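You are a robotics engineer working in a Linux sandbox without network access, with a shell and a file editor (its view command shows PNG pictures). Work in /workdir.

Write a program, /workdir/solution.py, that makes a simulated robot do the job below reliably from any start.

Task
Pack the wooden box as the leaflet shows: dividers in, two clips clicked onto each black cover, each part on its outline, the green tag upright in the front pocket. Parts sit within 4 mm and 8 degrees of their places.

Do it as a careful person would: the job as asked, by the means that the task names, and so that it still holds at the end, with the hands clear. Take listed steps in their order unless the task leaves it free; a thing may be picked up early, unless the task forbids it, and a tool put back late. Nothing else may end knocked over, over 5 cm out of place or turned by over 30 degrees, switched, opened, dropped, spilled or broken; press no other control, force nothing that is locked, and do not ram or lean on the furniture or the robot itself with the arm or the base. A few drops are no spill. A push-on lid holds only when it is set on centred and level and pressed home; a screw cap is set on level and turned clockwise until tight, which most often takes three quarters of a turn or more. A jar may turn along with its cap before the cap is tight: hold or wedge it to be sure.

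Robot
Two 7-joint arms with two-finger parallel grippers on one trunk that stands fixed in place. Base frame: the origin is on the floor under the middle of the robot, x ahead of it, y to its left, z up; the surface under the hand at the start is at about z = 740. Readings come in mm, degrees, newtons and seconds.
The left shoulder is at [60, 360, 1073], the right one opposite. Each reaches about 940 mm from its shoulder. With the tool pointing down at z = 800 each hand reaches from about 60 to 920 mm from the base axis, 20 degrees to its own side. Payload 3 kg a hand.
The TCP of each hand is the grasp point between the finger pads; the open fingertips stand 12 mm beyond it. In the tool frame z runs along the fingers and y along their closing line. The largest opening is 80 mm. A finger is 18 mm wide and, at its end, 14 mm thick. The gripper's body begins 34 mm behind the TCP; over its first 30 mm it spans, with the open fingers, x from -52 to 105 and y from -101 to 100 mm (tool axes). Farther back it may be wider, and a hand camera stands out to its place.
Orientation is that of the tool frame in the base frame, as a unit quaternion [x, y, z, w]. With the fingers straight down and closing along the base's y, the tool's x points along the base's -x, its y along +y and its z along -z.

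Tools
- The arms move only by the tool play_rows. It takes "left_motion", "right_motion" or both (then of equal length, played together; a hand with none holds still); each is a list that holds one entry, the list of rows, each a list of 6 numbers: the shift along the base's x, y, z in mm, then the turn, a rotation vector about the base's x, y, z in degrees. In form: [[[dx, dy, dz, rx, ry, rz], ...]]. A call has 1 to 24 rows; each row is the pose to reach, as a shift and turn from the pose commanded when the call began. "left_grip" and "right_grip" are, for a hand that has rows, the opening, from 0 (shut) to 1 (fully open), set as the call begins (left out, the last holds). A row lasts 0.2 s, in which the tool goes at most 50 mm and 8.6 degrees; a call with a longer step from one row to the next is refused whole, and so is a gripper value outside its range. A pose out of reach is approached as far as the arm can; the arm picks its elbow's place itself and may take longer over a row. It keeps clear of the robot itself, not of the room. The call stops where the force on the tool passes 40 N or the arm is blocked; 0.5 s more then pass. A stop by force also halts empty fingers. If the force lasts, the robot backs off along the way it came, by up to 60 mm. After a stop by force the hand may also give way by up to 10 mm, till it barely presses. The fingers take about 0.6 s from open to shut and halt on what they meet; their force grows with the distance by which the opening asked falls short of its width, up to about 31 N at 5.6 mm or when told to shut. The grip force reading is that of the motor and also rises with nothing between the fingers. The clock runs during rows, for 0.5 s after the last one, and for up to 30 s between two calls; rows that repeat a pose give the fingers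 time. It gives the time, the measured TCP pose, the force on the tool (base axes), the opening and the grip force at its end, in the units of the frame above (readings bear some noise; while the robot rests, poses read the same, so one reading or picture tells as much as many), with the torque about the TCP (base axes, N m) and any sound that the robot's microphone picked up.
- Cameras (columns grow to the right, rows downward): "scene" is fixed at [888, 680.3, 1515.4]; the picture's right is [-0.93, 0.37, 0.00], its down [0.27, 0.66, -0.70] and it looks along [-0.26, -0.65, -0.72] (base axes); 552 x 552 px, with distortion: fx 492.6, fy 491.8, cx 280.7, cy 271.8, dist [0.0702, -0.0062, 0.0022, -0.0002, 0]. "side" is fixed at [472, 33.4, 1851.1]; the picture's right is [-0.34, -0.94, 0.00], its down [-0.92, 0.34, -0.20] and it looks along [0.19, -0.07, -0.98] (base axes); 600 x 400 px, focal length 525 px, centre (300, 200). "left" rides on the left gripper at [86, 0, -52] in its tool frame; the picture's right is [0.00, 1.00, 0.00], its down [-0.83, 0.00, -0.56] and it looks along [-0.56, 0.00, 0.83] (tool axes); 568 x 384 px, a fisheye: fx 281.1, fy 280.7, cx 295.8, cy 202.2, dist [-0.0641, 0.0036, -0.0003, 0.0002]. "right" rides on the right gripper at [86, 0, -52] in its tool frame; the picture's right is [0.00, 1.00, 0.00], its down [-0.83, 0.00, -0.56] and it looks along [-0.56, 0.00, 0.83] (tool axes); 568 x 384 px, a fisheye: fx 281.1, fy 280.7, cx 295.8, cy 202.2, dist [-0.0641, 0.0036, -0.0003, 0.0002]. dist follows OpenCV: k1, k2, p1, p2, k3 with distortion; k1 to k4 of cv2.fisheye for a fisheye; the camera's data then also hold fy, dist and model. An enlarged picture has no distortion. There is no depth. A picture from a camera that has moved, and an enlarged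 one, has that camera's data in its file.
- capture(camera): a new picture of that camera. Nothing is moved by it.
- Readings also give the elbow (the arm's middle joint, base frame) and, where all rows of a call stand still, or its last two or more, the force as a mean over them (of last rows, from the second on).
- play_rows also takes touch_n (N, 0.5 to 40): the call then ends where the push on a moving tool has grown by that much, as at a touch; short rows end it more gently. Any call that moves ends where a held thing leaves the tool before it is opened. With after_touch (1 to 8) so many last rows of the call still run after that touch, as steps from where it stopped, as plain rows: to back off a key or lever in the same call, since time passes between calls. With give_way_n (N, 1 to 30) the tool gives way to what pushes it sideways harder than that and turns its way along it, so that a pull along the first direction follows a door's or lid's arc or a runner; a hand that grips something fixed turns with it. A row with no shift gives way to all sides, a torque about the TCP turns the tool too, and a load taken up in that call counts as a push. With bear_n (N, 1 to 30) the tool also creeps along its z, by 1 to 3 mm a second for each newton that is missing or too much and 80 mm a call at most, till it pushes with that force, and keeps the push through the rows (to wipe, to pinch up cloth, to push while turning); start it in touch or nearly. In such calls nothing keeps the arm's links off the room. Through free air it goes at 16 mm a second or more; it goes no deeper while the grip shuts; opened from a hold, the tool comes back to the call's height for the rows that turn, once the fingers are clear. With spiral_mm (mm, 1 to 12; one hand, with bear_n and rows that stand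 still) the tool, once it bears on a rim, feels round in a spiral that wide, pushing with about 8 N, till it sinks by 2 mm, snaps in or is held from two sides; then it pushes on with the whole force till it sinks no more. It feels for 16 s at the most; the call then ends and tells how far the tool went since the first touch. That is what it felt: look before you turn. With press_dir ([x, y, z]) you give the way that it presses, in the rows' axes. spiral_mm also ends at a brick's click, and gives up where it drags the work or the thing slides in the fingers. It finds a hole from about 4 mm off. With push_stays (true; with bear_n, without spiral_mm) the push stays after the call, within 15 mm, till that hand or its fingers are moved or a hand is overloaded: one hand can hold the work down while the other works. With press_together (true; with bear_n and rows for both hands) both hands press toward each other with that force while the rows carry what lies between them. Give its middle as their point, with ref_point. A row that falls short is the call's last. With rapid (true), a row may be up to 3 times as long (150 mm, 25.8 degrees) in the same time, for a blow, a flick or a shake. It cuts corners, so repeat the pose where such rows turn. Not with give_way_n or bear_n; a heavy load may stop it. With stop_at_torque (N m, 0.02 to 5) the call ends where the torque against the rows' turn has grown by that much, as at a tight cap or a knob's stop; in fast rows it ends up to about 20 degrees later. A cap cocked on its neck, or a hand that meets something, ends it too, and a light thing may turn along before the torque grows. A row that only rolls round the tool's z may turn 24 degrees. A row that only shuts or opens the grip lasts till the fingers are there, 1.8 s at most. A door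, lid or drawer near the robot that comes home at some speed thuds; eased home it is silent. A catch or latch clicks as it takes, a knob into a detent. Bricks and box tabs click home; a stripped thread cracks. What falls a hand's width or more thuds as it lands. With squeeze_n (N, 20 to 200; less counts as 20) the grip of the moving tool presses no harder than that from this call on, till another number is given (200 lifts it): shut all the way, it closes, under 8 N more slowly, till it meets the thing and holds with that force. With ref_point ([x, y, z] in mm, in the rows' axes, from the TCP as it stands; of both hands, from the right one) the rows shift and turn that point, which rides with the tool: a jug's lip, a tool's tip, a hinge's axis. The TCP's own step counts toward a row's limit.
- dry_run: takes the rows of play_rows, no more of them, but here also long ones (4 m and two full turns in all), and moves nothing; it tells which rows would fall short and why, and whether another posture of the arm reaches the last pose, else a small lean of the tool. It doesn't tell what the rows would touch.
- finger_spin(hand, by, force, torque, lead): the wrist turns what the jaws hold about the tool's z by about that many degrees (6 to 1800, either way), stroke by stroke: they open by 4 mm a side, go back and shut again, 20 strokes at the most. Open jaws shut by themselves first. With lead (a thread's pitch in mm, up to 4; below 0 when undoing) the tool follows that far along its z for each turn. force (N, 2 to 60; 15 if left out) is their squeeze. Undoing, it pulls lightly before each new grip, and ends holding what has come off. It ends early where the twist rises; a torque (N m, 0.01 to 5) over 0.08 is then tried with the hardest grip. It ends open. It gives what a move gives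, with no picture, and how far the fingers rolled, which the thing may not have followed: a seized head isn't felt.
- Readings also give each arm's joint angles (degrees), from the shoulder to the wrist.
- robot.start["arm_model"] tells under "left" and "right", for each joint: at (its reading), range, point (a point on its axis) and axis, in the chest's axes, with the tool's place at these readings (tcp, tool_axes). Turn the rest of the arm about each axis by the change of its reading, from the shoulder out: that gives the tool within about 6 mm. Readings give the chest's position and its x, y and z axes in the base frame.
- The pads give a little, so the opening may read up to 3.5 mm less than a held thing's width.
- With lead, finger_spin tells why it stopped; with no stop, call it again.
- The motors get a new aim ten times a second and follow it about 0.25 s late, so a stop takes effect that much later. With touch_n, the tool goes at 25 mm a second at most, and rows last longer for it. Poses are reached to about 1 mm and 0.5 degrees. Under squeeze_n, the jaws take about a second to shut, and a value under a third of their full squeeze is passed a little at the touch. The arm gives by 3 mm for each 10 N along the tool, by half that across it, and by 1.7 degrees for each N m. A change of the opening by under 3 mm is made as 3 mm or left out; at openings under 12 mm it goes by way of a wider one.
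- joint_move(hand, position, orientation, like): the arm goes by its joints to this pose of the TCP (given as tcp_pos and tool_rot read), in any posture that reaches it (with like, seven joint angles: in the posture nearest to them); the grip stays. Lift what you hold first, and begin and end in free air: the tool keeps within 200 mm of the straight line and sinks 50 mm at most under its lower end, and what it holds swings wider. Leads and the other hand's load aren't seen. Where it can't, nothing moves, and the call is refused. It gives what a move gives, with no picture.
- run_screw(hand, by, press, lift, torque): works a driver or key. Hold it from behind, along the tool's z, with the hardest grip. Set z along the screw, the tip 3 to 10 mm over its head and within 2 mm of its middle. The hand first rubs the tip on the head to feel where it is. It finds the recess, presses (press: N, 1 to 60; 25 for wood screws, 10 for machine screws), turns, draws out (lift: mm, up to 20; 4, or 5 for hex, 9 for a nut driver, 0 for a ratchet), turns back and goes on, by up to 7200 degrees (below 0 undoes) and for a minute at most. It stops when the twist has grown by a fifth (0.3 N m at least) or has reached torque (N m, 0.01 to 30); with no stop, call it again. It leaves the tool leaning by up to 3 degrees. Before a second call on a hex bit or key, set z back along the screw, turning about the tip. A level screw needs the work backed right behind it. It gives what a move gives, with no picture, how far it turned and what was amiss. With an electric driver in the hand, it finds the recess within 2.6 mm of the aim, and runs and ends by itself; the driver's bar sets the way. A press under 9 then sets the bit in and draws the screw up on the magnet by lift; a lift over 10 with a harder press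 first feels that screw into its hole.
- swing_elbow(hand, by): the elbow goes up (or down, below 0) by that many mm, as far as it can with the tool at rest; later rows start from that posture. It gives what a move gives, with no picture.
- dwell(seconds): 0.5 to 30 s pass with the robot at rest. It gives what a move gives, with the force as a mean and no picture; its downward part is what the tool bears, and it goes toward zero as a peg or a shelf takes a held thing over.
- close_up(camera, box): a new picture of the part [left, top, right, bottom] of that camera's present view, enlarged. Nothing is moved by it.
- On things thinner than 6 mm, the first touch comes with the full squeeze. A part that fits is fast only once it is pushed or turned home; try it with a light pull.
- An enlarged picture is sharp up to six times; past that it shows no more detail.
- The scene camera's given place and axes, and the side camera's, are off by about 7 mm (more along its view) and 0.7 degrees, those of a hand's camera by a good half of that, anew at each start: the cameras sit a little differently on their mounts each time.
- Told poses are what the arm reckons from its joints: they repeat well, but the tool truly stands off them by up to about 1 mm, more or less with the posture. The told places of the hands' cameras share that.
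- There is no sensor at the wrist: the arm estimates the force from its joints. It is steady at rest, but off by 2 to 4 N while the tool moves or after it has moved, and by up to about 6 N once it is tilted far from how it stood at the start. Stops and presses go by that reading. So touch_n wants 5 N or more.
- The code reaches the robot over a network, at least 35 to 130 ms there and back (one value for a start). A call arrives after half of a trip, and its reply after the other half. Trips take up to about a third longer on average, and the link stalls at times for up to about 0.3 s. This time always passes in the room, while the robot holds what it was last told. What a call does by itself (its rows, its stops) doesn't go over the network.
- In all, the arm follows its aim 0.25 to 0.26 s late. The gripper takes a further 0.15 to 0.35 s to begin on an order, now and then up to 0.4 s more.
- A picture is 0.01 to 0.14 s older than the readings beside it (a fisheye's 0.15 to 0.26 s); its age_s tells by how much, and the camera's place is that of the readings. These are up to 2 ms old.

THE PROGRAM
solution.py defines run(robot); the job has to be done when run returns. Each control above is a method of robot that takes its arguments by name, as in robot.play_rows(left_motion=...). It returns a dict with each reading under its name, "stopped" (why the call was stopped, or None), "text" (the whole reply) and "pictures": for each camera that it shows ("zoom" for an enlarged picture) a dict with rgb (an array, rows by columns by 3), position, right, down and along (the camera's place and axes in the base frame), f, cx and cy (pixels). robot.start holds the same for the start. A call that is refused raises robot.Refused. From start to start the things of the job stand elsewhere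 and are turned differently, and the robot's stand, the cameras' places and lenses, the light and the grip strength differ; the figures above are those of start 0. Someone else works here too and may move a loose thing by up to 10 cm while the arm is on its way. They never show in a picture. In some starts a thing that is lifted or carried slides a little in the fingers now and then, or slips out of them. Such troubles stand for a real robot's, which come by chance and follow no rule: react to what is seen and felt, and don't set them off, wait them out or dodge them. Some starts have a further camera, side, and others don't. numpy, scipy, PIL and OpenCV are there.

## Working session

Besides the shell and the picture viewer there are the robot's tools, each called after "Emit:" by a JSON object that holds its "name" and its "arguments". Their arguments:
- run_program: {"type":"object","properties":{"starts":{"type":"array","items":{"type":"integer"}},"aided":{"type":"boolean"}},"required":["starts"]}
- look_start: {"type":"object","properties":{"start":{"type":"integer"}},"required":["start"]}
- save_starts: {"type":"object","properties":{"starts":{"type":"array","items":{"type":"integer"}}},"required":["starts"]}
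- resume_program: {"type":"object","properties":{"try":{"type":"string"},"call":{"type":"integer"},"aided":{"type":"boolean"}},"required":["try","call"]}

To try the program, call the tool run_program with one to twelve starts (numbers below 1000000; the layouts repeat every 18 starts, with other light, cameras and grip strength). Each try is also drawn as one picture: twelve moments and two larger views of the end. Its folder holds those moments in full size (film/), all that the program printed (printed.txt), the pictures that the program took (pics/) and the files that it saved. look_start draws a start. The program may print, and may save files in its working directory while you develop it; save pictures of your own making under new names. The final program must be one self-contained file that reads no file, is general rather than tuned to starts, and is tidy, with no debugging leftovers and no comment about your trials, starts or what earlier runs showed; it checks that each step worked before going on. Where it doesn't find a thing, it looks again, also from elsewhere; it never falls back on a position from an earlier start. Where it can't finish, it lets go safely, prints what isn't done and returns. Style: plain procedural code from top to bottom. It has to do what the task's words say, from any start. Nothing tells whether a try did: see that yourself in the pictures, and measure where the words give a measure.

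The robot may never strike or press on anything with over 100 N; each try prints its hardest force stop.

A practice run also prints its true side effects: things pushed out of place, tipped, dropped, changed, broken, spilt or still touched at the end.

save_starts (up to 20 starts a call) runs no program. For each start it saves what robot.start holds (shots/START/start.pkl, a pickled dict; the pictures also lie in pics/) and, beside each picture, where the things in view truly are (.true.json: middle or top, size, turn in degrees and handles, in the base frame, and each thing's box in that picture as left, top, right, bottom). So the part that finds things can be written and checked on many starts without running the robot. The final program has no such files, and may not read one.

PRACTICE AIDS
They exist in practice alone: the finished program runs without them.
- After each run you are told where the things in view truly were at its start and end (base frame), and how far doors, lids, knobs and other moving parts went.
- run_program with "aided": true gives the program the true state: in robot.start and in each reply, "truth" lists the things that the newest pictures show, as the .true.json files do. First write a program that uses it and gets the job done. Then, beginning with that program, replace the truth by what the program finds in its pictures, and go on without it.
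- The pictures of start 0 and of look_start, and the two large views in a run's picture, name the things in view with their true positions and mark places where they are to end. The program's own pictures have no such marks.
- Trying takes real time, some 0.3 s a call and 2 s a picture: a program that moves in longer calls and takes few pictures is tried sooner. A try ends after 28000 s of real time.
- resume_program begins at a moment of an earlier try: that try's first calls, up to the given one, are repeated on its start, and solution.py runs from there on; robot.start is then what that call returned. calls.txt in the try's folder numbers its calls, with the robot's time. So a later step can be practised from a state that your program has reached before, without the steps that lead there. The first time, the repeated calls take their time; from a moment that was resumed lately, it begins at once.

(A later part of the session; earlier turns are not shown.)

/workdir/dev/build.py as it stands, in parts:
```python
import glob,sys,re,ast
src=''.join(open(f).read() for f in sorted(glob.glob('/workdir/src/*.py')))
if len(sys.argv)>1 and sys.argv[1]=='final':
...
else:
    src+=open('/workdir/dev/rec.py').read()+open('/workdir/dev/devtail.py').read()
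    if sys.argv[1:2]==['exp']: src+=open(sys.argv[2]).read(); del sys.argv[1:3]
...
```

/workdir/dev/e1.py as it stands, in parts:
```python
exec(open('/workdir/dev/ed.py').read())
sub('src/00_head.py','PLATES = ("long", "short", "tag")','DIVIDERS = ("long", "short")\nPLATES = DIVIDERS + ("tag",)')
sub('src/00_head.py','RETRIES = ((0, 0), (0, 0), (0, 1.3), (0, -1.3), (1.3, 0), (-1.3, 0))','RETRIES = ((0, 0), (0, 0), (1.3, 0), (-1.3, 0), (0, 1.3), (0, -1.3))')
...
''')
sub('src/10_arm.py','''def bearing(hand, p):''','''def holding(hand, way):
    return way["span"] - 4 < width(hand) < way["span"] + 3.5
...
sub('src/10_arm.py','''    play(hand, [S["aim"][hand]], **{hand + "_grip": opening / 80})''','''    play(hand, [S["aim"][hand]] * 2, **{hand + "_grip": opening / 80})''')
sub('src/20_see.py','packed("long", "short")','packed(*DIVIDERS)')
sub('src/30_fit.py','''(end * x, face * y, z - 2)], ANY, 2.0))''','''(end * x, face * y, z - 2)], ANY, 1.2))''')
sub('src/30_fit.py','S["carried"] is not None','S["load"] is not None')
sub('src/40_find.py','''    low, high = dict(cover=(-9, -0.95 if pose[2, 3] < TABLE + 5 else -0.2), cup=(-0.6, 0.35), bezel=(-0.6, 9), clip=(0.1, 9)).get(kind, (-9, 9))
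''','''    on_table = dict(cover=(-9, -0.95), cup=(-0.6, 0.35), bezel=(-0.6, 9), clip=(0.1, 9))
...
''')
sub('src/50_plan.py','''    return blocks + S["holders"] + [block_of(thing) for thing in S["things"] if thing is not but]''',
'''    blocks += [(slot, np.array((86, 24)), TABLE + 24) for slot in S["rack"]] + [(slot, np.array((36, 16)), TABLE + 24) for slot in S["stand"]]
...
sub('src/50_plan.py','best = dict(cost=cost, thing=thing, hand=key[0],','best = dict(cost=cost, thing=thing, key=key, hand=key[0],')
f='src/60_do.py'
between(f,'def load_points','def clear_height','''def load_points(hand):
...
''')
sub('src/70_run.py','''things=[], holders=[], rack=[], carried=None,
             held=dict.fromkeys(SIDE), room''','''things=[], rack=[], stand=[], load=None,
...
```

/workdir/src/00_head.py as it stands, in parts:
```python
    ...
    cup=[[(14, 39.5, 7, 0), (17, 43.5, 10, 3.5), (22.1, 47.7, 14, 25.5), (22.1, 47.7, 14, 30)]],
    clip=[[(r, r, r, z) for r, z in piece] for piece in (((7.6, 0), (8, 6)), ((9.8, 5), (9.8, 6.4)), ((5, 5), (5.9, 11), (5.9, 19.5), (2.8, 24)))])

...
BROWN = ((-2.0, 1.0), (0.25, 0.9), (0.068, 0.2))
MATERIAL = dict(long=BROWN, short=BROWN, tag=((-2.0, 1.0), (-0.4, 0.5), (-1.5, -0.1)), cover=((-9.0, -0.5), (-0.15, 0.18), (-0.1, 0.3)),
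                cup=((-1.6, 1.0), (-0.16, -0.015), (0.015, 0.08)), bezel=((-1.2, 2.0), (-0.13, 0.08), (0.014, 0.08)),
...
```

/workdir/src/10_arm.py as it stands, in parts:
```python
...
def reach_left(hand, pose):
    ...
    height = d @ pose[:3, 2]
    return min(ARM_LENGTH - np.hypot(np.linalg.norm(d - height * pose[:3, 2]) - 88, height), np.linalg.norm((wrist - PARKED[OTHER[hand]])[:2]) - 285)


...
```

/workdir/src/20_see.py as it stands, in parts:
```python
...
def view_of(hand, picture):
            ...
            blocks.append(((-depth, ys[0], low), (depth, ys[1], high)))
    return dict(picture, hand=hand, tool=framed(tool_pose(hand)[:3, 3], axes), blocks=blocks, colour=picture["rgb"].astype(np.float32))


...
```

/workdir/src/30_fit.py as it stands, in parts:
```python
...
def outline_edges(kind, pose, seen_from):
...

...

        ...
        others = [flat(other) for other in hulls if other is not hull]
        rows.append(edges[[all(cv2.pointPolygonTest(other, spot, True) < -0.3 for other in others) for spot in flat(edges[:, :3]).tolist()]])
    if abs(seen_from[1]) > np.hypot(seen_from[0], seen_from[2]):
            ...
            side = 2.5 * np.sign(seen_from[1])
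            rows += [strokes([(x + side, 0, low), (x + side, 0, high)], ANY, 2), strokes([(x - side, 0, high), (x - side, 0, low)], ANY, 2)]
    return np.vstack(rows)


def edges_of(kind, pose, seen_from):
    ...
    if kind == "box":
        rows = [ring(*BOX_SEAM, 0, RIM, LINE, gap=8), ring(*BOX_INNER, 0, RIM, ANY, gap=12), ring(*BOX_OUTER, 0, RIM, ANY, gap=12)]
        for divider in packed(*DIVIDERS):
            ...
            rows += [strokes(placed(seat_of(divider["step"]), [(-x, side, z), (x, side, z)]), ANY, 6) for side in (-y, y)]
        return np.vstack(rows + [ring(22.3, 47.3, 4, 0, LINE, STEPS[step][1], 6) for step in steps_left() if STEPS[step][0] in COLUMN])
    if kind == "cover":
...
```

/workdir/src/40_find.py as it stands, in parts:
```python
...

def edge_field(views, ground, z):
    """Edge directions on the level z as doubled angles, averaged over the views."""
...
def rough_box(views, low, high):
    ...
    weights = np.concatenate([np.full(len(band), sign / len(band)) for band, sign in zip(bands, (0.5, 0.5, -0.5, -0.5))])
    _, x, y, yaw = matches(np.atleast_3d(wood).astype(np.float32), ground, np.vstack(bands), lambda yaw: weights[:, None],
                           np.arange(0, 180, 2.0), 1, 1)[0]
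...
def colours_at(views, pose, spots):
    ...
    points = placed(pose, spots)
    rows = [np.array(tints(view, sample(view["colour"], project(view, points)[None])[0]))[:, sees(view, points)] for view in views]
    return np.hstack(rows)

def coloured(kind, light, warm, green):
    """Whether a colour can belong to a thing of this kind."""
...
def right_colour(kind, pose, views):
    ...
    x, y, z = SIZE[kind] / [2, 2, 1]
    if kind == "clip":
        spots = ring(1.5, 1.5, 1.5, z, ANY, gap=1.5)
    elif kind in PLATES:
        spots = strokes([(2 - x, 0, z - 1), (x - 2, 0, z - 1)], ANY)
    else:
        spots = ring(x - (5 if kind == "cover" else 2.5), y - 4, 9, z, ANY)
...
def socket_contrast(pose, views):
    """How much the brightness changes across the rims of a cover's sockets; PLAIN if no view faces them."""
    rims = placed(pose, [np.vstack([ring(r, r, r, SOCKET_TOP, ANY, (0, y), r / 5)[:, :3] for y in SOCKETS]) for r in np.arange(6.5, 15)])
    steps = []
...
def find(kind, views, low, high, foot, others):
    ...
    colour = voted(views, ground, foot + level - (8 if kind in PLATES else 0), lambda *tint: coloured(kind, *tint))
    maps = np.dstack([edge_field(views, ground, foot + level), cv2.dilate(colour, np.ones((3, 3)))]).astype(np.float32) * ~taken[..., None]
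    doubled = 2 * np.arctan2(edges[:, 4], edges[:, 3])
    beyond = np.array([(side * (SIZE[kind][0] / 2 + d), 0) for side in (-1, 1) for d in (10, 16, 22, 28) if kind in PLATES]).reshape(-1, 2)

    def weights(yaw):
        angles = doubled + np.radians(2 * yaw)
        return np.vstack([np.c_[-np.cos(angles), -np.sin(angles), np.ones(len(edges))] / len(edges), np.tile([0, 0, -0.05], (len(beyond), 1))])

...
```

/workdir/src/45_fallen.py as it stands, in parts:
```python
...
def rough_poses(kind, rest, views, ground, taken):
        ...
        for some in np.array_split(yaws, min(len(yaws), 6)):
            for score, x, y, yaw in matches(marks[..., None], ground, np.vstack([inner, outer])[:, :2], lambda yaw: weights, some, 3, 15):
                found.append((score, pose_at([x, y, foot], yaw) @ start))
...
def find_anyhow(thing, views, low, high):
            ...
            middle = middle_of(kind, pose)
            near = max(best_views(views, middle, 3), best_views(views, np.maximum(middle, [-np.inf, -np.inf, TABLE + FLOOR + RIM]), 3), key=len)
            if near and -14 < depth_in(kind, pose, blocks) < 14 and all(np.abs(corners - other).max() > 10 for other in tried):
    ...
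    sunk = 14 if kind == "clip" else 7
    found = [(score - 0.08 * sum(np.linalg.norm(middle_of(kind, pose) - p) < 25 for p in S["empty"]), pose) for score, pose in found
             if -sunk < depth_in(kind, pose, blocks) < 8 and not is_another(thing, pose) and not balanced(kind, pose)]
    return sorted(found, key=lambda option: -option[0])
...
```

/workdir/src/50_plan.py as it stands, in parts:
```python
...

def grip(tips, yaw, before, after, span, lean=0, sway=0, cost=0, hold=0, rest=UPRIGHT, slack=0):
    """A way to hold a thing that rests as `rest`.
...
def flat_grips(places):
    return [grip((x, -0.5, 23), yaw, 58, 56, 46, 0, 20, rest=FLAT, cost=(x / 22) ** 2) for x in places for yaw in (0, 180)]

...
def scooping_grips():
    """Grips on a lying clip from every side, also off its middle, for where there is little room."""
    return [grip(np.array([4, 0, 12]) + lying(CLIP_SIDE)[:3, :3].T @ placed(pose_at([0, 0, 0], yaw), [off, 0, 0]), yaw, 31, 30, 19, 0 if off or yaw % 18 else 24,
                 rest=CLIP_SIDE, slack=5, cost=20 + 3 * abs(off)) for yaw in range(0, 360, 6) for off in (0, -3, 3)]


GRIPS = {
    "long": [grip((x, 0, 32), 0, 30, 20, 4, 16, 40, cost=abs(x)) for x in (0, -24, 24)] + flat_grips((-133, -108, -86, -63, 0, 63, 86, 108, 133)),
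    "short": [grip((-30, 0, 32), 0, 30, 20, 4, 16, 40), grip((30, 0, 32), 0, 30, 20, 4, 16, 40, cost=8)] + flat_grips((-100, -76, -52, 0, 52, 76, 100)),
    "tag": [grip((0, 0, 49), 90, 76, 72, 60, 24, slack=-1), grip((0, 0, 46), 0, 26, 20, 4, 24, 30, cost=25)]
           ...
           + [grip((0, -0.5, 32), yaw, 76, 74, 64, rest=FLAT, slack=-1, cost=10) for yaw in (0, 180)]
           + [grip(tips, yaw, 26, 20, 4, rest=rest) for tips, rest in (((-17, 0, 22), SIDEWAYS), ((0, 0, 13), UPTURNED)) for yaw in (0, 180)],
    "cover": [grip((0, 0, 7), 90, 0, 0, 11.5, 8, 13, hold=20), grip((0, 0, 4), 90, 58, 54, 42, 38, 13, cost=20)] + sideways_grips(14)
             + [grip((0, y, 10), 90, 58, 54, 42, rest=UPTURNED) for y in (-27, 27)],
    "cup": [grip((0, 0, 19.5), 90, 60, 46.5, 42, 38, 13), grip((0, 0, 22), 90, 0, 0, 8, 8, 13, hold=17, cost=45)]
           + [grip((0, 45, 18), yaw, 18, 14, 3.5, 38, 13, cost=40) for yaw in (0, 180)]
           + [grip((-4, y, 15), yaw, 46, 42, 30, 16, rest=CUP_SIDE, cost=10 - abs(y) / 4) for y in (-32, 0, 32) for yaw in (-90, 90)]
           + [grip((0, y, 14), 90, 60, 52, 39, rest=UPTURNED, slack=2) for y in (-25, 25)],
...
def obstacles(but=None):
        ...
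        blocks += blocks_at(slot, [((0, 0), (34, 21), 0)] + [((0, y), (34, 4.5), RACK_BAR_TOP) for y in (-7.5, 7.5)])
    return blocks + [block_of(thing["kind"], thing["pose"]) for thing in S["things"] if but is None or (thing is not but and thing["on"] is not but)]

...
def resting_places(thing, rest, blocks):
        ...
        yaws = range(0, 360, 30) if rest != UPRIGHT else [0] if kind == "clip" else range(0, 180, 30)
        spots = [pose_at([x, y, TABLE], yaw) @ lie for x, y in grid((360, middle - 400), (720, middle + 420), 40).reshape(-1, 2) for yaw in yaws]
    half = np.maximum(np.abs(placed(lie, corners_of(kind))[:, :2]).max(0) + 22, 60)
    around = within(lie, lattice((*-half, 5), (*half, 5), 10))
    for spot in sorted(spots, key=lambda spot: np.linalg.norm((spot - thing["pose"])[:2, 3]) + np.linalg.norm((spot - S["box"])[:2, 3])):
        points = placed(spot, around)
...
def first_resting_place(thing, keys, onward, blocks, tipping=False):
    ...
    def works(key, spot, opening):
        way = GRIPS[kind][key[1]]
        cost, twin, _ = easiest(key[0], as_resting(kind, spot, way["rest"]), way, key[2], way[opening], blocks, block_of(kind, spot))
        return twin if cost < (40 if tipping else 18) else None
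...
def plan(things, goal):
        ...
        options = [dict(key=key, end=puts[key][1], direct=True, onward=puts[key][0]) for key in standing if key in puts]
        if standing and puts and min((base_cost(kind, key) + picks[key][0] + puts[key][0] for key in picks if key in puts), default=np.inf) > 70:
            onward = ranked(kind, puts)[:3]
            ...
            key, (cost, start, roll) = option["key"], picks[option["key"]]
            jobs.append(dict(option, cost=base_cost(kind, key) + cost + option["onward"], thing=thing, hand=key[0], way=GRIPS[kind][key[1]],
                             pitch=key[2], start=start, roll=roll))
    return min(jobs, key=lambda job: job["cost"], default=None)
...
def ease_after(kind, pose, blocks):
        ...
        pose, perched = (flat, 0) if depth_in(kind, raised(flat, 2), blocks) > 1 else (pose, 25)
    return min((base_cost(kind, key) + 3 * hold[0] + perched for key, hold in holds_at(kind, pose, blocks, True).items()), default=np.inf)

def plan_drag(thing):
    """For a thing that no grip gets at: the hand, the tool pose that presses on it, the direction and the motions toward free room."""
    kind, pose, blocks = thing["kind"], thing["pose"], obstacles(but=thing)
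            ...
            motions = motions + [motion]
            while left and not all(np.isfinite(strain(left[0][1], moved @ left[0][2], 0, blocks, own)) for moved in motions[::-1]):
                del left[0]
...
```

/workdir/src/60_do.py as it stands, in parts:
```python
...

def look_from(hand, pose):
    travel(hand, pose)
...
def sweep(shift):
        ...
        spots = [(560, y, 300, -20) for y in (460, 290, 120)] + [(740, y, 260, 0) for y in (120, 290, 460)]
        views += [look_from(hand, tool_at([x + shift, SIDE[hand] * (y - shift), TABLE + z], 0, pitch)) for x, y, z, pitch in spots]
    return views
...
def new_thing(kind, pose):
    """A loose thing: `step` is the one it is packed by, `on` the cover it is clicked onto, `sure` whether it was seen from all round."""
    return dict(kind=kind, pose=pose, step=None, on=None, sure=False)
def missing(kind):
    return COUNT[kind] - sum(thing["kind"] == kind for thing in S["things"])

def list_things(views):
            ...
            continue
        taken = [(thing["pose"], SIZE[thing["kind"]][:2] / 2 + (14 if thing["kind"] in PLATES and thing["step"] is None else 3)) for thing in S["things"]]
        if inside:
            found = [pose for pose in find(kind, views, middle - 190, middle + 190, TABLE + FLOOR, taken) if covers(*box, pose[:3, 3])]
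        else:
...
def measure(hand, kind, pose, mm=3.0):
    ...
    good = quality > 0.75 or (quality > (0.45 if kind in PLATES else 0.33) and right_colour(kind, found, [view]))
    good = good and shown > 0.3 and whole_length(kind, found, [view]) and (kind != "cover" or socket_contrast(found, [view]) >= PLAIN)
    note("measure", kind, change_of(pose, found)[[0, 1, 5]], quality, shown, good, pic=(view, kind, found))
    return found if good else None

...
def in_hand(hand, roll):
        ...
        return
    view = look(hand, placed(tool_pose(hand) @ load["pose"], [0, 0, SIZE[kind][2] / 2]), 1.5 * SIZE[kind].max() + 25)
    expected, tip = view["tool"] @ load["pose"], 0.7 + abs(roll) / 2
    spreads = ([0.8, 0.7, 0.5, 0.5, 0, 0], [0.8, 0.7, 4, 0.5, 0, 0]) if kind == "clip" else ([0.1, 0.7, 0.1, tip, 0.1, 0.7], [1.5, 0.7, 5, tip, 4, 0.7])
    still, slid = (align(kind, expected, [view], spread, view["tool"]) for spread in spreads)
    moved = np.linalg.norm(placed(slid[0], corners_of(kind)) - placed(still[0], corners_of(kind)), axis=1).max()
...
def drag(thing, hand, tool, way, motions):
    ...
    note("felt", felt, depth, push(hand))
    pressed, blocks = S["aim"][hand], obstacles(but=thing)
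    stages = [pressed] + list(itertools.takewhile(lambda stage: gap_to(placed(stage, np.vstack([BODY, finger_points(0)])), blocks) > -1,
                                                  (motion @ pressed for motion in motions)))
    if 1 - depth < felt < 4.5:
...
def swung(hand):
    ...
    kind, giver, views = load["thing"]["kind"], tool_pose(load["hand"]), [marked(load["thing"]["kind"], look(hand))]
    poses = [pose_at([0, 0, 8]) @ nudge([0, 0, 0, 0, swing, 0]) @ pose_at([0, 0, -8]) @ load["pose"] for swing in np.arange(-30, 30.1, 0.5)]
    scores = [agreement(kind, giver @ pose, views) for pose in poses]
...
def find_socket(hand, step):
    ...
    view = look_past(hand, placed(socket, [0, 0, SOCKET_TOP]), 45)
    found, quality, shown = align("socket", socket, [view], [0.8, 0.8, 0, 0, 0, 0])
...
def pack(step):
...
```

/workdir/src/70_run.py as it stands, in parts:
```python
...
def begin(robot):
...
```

```bash
cd /workdir; cp solution.py /tmp/before.py; cat > /tmp/e.py <<'E'
import sys; sys.path.insert(0,'/workdir/dev')
from ed import *
def brk(f,before,after,anchor=None,indent=None):
    """break the line between `before` and `after`; align with the first character of `anchor`"""
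    p='/workdir/src/'+f; s=open(p).read(); key=before+' '+after
    assert s.count(key)==1,(f,key,s.count(key))
    i=s.index(key); ls=s.rfind('\n',0,i)+1
    col=indent if indent is not None else s.index(anchor,ls)-ls
    open(p,'w').write(s[:i]+before+'\n'+' '*col+after+s[i+len(key):])
brk('00_head.py','for r, z in piece]','for piece in (((7.6','[(r, r, r')
brk('00_head.py','(-1.5, -0.1)),','cover=((-9.0','long=BROWN')
brk('10_arm.py','- 88, height),','np.linalg.norm((wrist','ARM_LENGTH -')
brk('20_see.py','blocks=blocks,','colour=picture','picture, hand')
brk('30_fit.py','for other in others)','for spot in flat','all(cv2')
brk('30_fit.py','(x + side, 0, high)], ANY, 2),','strokes([(x - side','strokes([(x + side')
brk('30_fit.py','RIM, LINE, gap=8),','ring(*BOX_INNER','ring(*BOX_SEAM')
brk('30_fit.py','STEPS[step][1], 6)','for step in steps_left()','ring(22.3')
brk('40_find.py','[:, sees(view, points)]','for view in views]','np.array(tints')
brk('40_find.py','for y in SOCKETS])','for r in np.arange','np.vstack([ring(r')
brk('40_find.py','edge_field(views, ground, foot + level),','cv2.dilate','edge_field(views')
brk('40_find.py','+ d), 0)','for side in (-1, 1) for d','(side * (SIZE')
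brk('40_find.py','/ len(edges),','np.tile','np.c_[-np.cos')
brk('45_fallen.py','np.vstack([inner, outer])[:, :2],','lambda yaw','marks[..., None]')
brk('45_fallen.py','best_views(views, middle, 3),','best_views(views, np.max','best_views(views, middle')
brk('45_fallen.py','for p in S["empty"]), pose)','for score, pose in found','(score - 0.08')
sub('src/45_fallen.py','''for score, pose in found
             if -sunk''','''for score, pose in found
             if -sunk''')
sub('src/50_plan.py','''[off, 0, 0]), yaw, 31, 30, 19, 0 if off or yaw % 18 else 24,
                 rest=CLIP_SIDE, slack=5, cost=20 + 3 * abs(off)) for yaw in''','''[off, 0, 0]),
                 yaw, 31, 30, 19, 0 if off or yaw % 18 else 24, rest=CLIP_SIDE, slack=5, cost=20 + 3 * abs(off))
            for yaw in''')
brk('50_plan.py','for x in (0, -24, 24)]','+ flat_grips','[grip((x')
brk('50_plan.py','16, 40, cost=8)]','+ flat_grips','[grip((-30')
brk('50_plan.py','4, rest=rest)','for tips, rest','grip(tips')
sub('src/50_plan.py',''' + sideways_grips(14)
             + [grip((0, y, 10)''','''
             + sideways_grips(14) + [grip((0, y, 10)''')
brk('50_plan.py','cost=10 - abs(y) / 4)','for y in (-32','grip((-4')
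brk('50_plan.py','for thing in S["things"]','if but is None or','block_of(thing')
brk('50_plan.py','yaw) @ lie','for x, y in grid((360','pose_at([x, y, TABLE]')
brk('50_plan.py','np.linalg.norm((spot - thing["pose"])[:2, 3])','+ np.linalg.norm((spot - S["box"])','key=lambda spot')
brk('50_plan.py','key[2], way[opening],','blocks, block_of','key[0], as_resting')
brk('50_plan.py','+ picks[key][0] + puts[key][0]','for key in picks if key in puts','base_cost(kind, key) + picks')
sub('src/50_plan.py''','''thing=thing, hand=key[0], way=GRIPS[kind][key[1]],
                             pitch=key[2]''','''thing=thing, hand=key[0],
                             way=GRIPS[kind][key[1]], pitch=key[2]''')
brk('50_plan.py','3 * hold[0] + perched','for key, hold in','base_cost(kind, key) + 3')
sub('src/50_plan.py','For a thing that no grip gets at: the hand, the tool pose that presses on it, the direction and the motions toward free room.','For a thing that no grip gets at: the hand, its pressing pose, the direction and the motions toward free room.')
brk('50_plan.py','0, blocks, own))','for moved in motions','np.isfinite(strain(left')
brk('60_do.py','TABLE + z], 0, pitch))','for x, y, z, pitch in spots','look_from(hand')
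sub('src/60_do.py','A loose thing: `step` is the one it is packed by, `on` the cover it is clicked onto, `sure` whether it was seen from all round.','A loose thing. It is packed by `step`, clicked `on` a cover and `sure` once it has been seen from all round.')
brk('60_do.py','is None else 3))','for thing in S["things"]]','(thing["pose"], SIZE')
brk('60_do.py','TABLE + FLOOR, taken)','if covers(*box','pose for pose in find')
brk('60_do.py','for swing in np.arange(-30, 30.1, 0.5)]'[:0]+'@ load["pose"]','for swing in','pose_at([0, 0, 8])')
sub('src/60_do.py','Try once to bring a thing one stage nearer to its place for this step, first one that is in the way there; False if there is no way.','Bring a thing one stage nearer to its place for this step, first one that is in the way there; False if there is no way.')
brk('70_run.py','clicked=set(),','room=np.zeros','tried=[]')
E
python /tmp/e.py && python dev/build.py final && python - <<'E'
import ast
def norm(f):
    t=ast.parse(open(f).read())
    for n in ast.walk(t):
        if isinstance(n,(ast.FunctionDef,ast.ClassDef)) and ast.get_docstring(n): n.body[0].value.value=''
    return ast.dump(t)
print(norm('/tmp/before.py')==norm('/workdir/solution.py'))
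E
cat > /tmp/e.py <<'E'
import sys; sys.path.insert(0,'/workdir/dev')
from ed import *
sub('src/60_do.py','''    good = good and shown > 0.3 and whole_length(kind, found, [view]) and (kind != "cover" or socket_contrast(found, [view]) >= PLAIN)
''','''    good = good and shown > 0.3 and whole_length(kind, found, [view])
    good = good and (kind != "cover" or socket_contrast(found, [view]) >= PLAIN)
''')
sub('src/60_do.py','''    spreads = ([0.8, 0.7, 0.5, 0.5, 0, 0], [0.8, 0.7, 4, 0.5, 0, 0]) if kind == "clip" else ([0.1, 0.7, 0.1, tip, 0.1, 0.7], [1.5, 0.7, 5, tip, 4, 0.7])
''','''    if kind == "clip":
        spreads = [0.8, 0.7, 0.5, 0.5, 0, 0], [0.8, 0.7, 4, 0.5, 0, 0]
    else:
        spreads = [0.1, 0.7, 0.1, tip, 0.1, 0.7], [1.5, 0.7, 5, tip, 4, 0.7]
''')
sub('src/60_do.py','''    pressed, blocks = S["aim"][hand], obstacles(but=thing)
    stages = [pressed] + list(itertools.takewhile(lambda stage: gap_to(placed(stage, np.vstack([BODY, finger_points(0)])), blocks) > -1,
''','''    pressed, blocks, points = S["aim"][hand], obstacles(but=thing), np.vstack([BODY, finger_points(0)])
    stages = [pressed] + list(itertools.takewhile(lambda stage: gap_to(placed(stage, points), blocks) > -1,
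''')
sub('src/60_do.py','''    found, quality, shown = align("socket", socket, [view], [0.8, 0.8, 0, 0, 0, 0])
    note("socket", change_of(socket, found)[:2], quality, shown,''','''    found, quality, _ = align("socket", socket, [view], [0.8, 0.8, 0, 0, 0, 0])
    note("socket", change_of(socket, found)[:2], quality,''')
sub('src/40_find.py','def coloured(kind, light, warm, green):','def coloured(kind, _light, warm, green):')
E
python /tmp/e.py; python dev/build.py final; awk 'length($0)>130' solution.py; grep -n "note\|_CAP\|pickle\|truth\|open(" solution.py; sed -n '/^GRIPS/,/^}/p' solution.py; tail -32 solution.py
```

```text
2134 lines
True
2138 lines
GRIPS = {
    "long": [grip((x, 0, 32), 0, 30, 20, 4, 16, 40, cost=abs(x)) for x in (0, -24, 24)]
            + flat_grips((-133, -108, -86, -63, 0, 63, 86, 108, 133)),
    "short": [grip((-30, 0, 32), 0, 30, 20, 4, 16, 40), grip((30, 0, 32), 0, 30, 20, 4, 16, 40, cost=8)]
             + flat_grips((-100, -76, -52, 0, 52, 76, 100)),
    "tag": [grip((0, 0, 49), 90, 76, 72, 60, 24, slack=-1), grip((0, 0, 46), 0, 26, 20, 4, 24, 30, cost=25)]
           + [grip((0, -0.5, 14), yaw, 74, 70, 60, rest=FLAT, slack=-1) for yaw in (-90, 90)]
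           + [grip((0, -0.5, 32), yaw, 76, 74, 64, rest=FLAT, slack=-1, cost=10) for yaw in (0, 180)]
           + [grip(tips, yaw, 26, 20, 4, rest=rest)
              for tips, rest in (((-17, 0, 22), SIDEWAYS), ((0, 0, 13), UPTURNED)) for yaw in (0, 180)],
    "cover": [grip((0, 0, 7), 90, 0, 0, 11.5, 8, 13, hold=20), grip((0, 0, 4), 90, 58, 54, 42, 38, 13, cost=20)]
             + sideways_grips(14) + [grip((0, y, 10), 90, 58, 54, 42, rest=UPTURNED) for y in (-27, 27)],
    "cup": [grip((0, 0, 19.5), 90, 60, 46.5, 42, 38, 13), grip((0, 0, 22), 90, 0, 0, 8, 8, 13, hold=17, cost=45)]
           + [grip((0, 45, 18), yaw, 18, 14, 3.5, 38, 13, cost=40) for yaw in (0, 180)]
           + [grip((-4, y, 15), yaw, 46, 42, 30, 16, rest=CUP_SIDE, cost=10 - abs(y) / 4)
              for y in (-32, 0, 32) for yaw in (-90, 90)]
           + [grip((0, y, 14), 90, 60, 52, 39, rest=UPTURNED, slack=2) for y in (-25, 25)],
    "bezel": [grip((0, 0, 7), 0, 22, 14, 7.5, 16, 13), grip((0, 0, 4), 90, 60, 56, 43, 38, 13, cost=20)] + sideways_grips(17),
    "clip": [grip((0, 0, 9.5), 0, 28, 17, 12, 24)]
            + [grip((5.5, 0, -1), yaw, 32, 28, 18, rest=CLIP_SIDE, slack=1) for yaw in (0, 180)]
            + [grip((0, 0, 4), 0, 28, 24, 16, rest=UPTURNED)] + scooping_grips(),
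}
        step = steps_left()[0]
        if not pack(step):
            if blocked.count(step) == 2:
                raise Stuck("no way was found to bring a " + STEPS[step][0])
            blocked.append(step)
            survey()
        for thing in [] if steps_left() else packed(*COLUMN):
            check(nearer_hand(S["box"][:3, 3]), thing)
        if not steps_left():
            return
    raise Stuck("too many attempts have failed")


def clear_away():
    """Set down what is still held and take both hands away from the box."""
    if S["load"]:
        try:
            put_anywhere(0)
        except Lost:
            unload()
    for hand in SIDE:
        use(hand)


def run(robot):
    begin(robot)
    for stage in (work, clear_away):
        try:
            stage()
        except Exception as reason:
            print("Stopped:", reason)
    print("Not packed: " + ", ".join(STEPS[step][0] for step in steps_left()) if steps_left() else "The box is packed.")
```

```bash
cd /workdir; cp -r src old/src_034; cp solution.py old/final_034.py; md5sum solution.py
```

```text
7bae2927ac291fe3c3010dbb550a5413  solution.py
```

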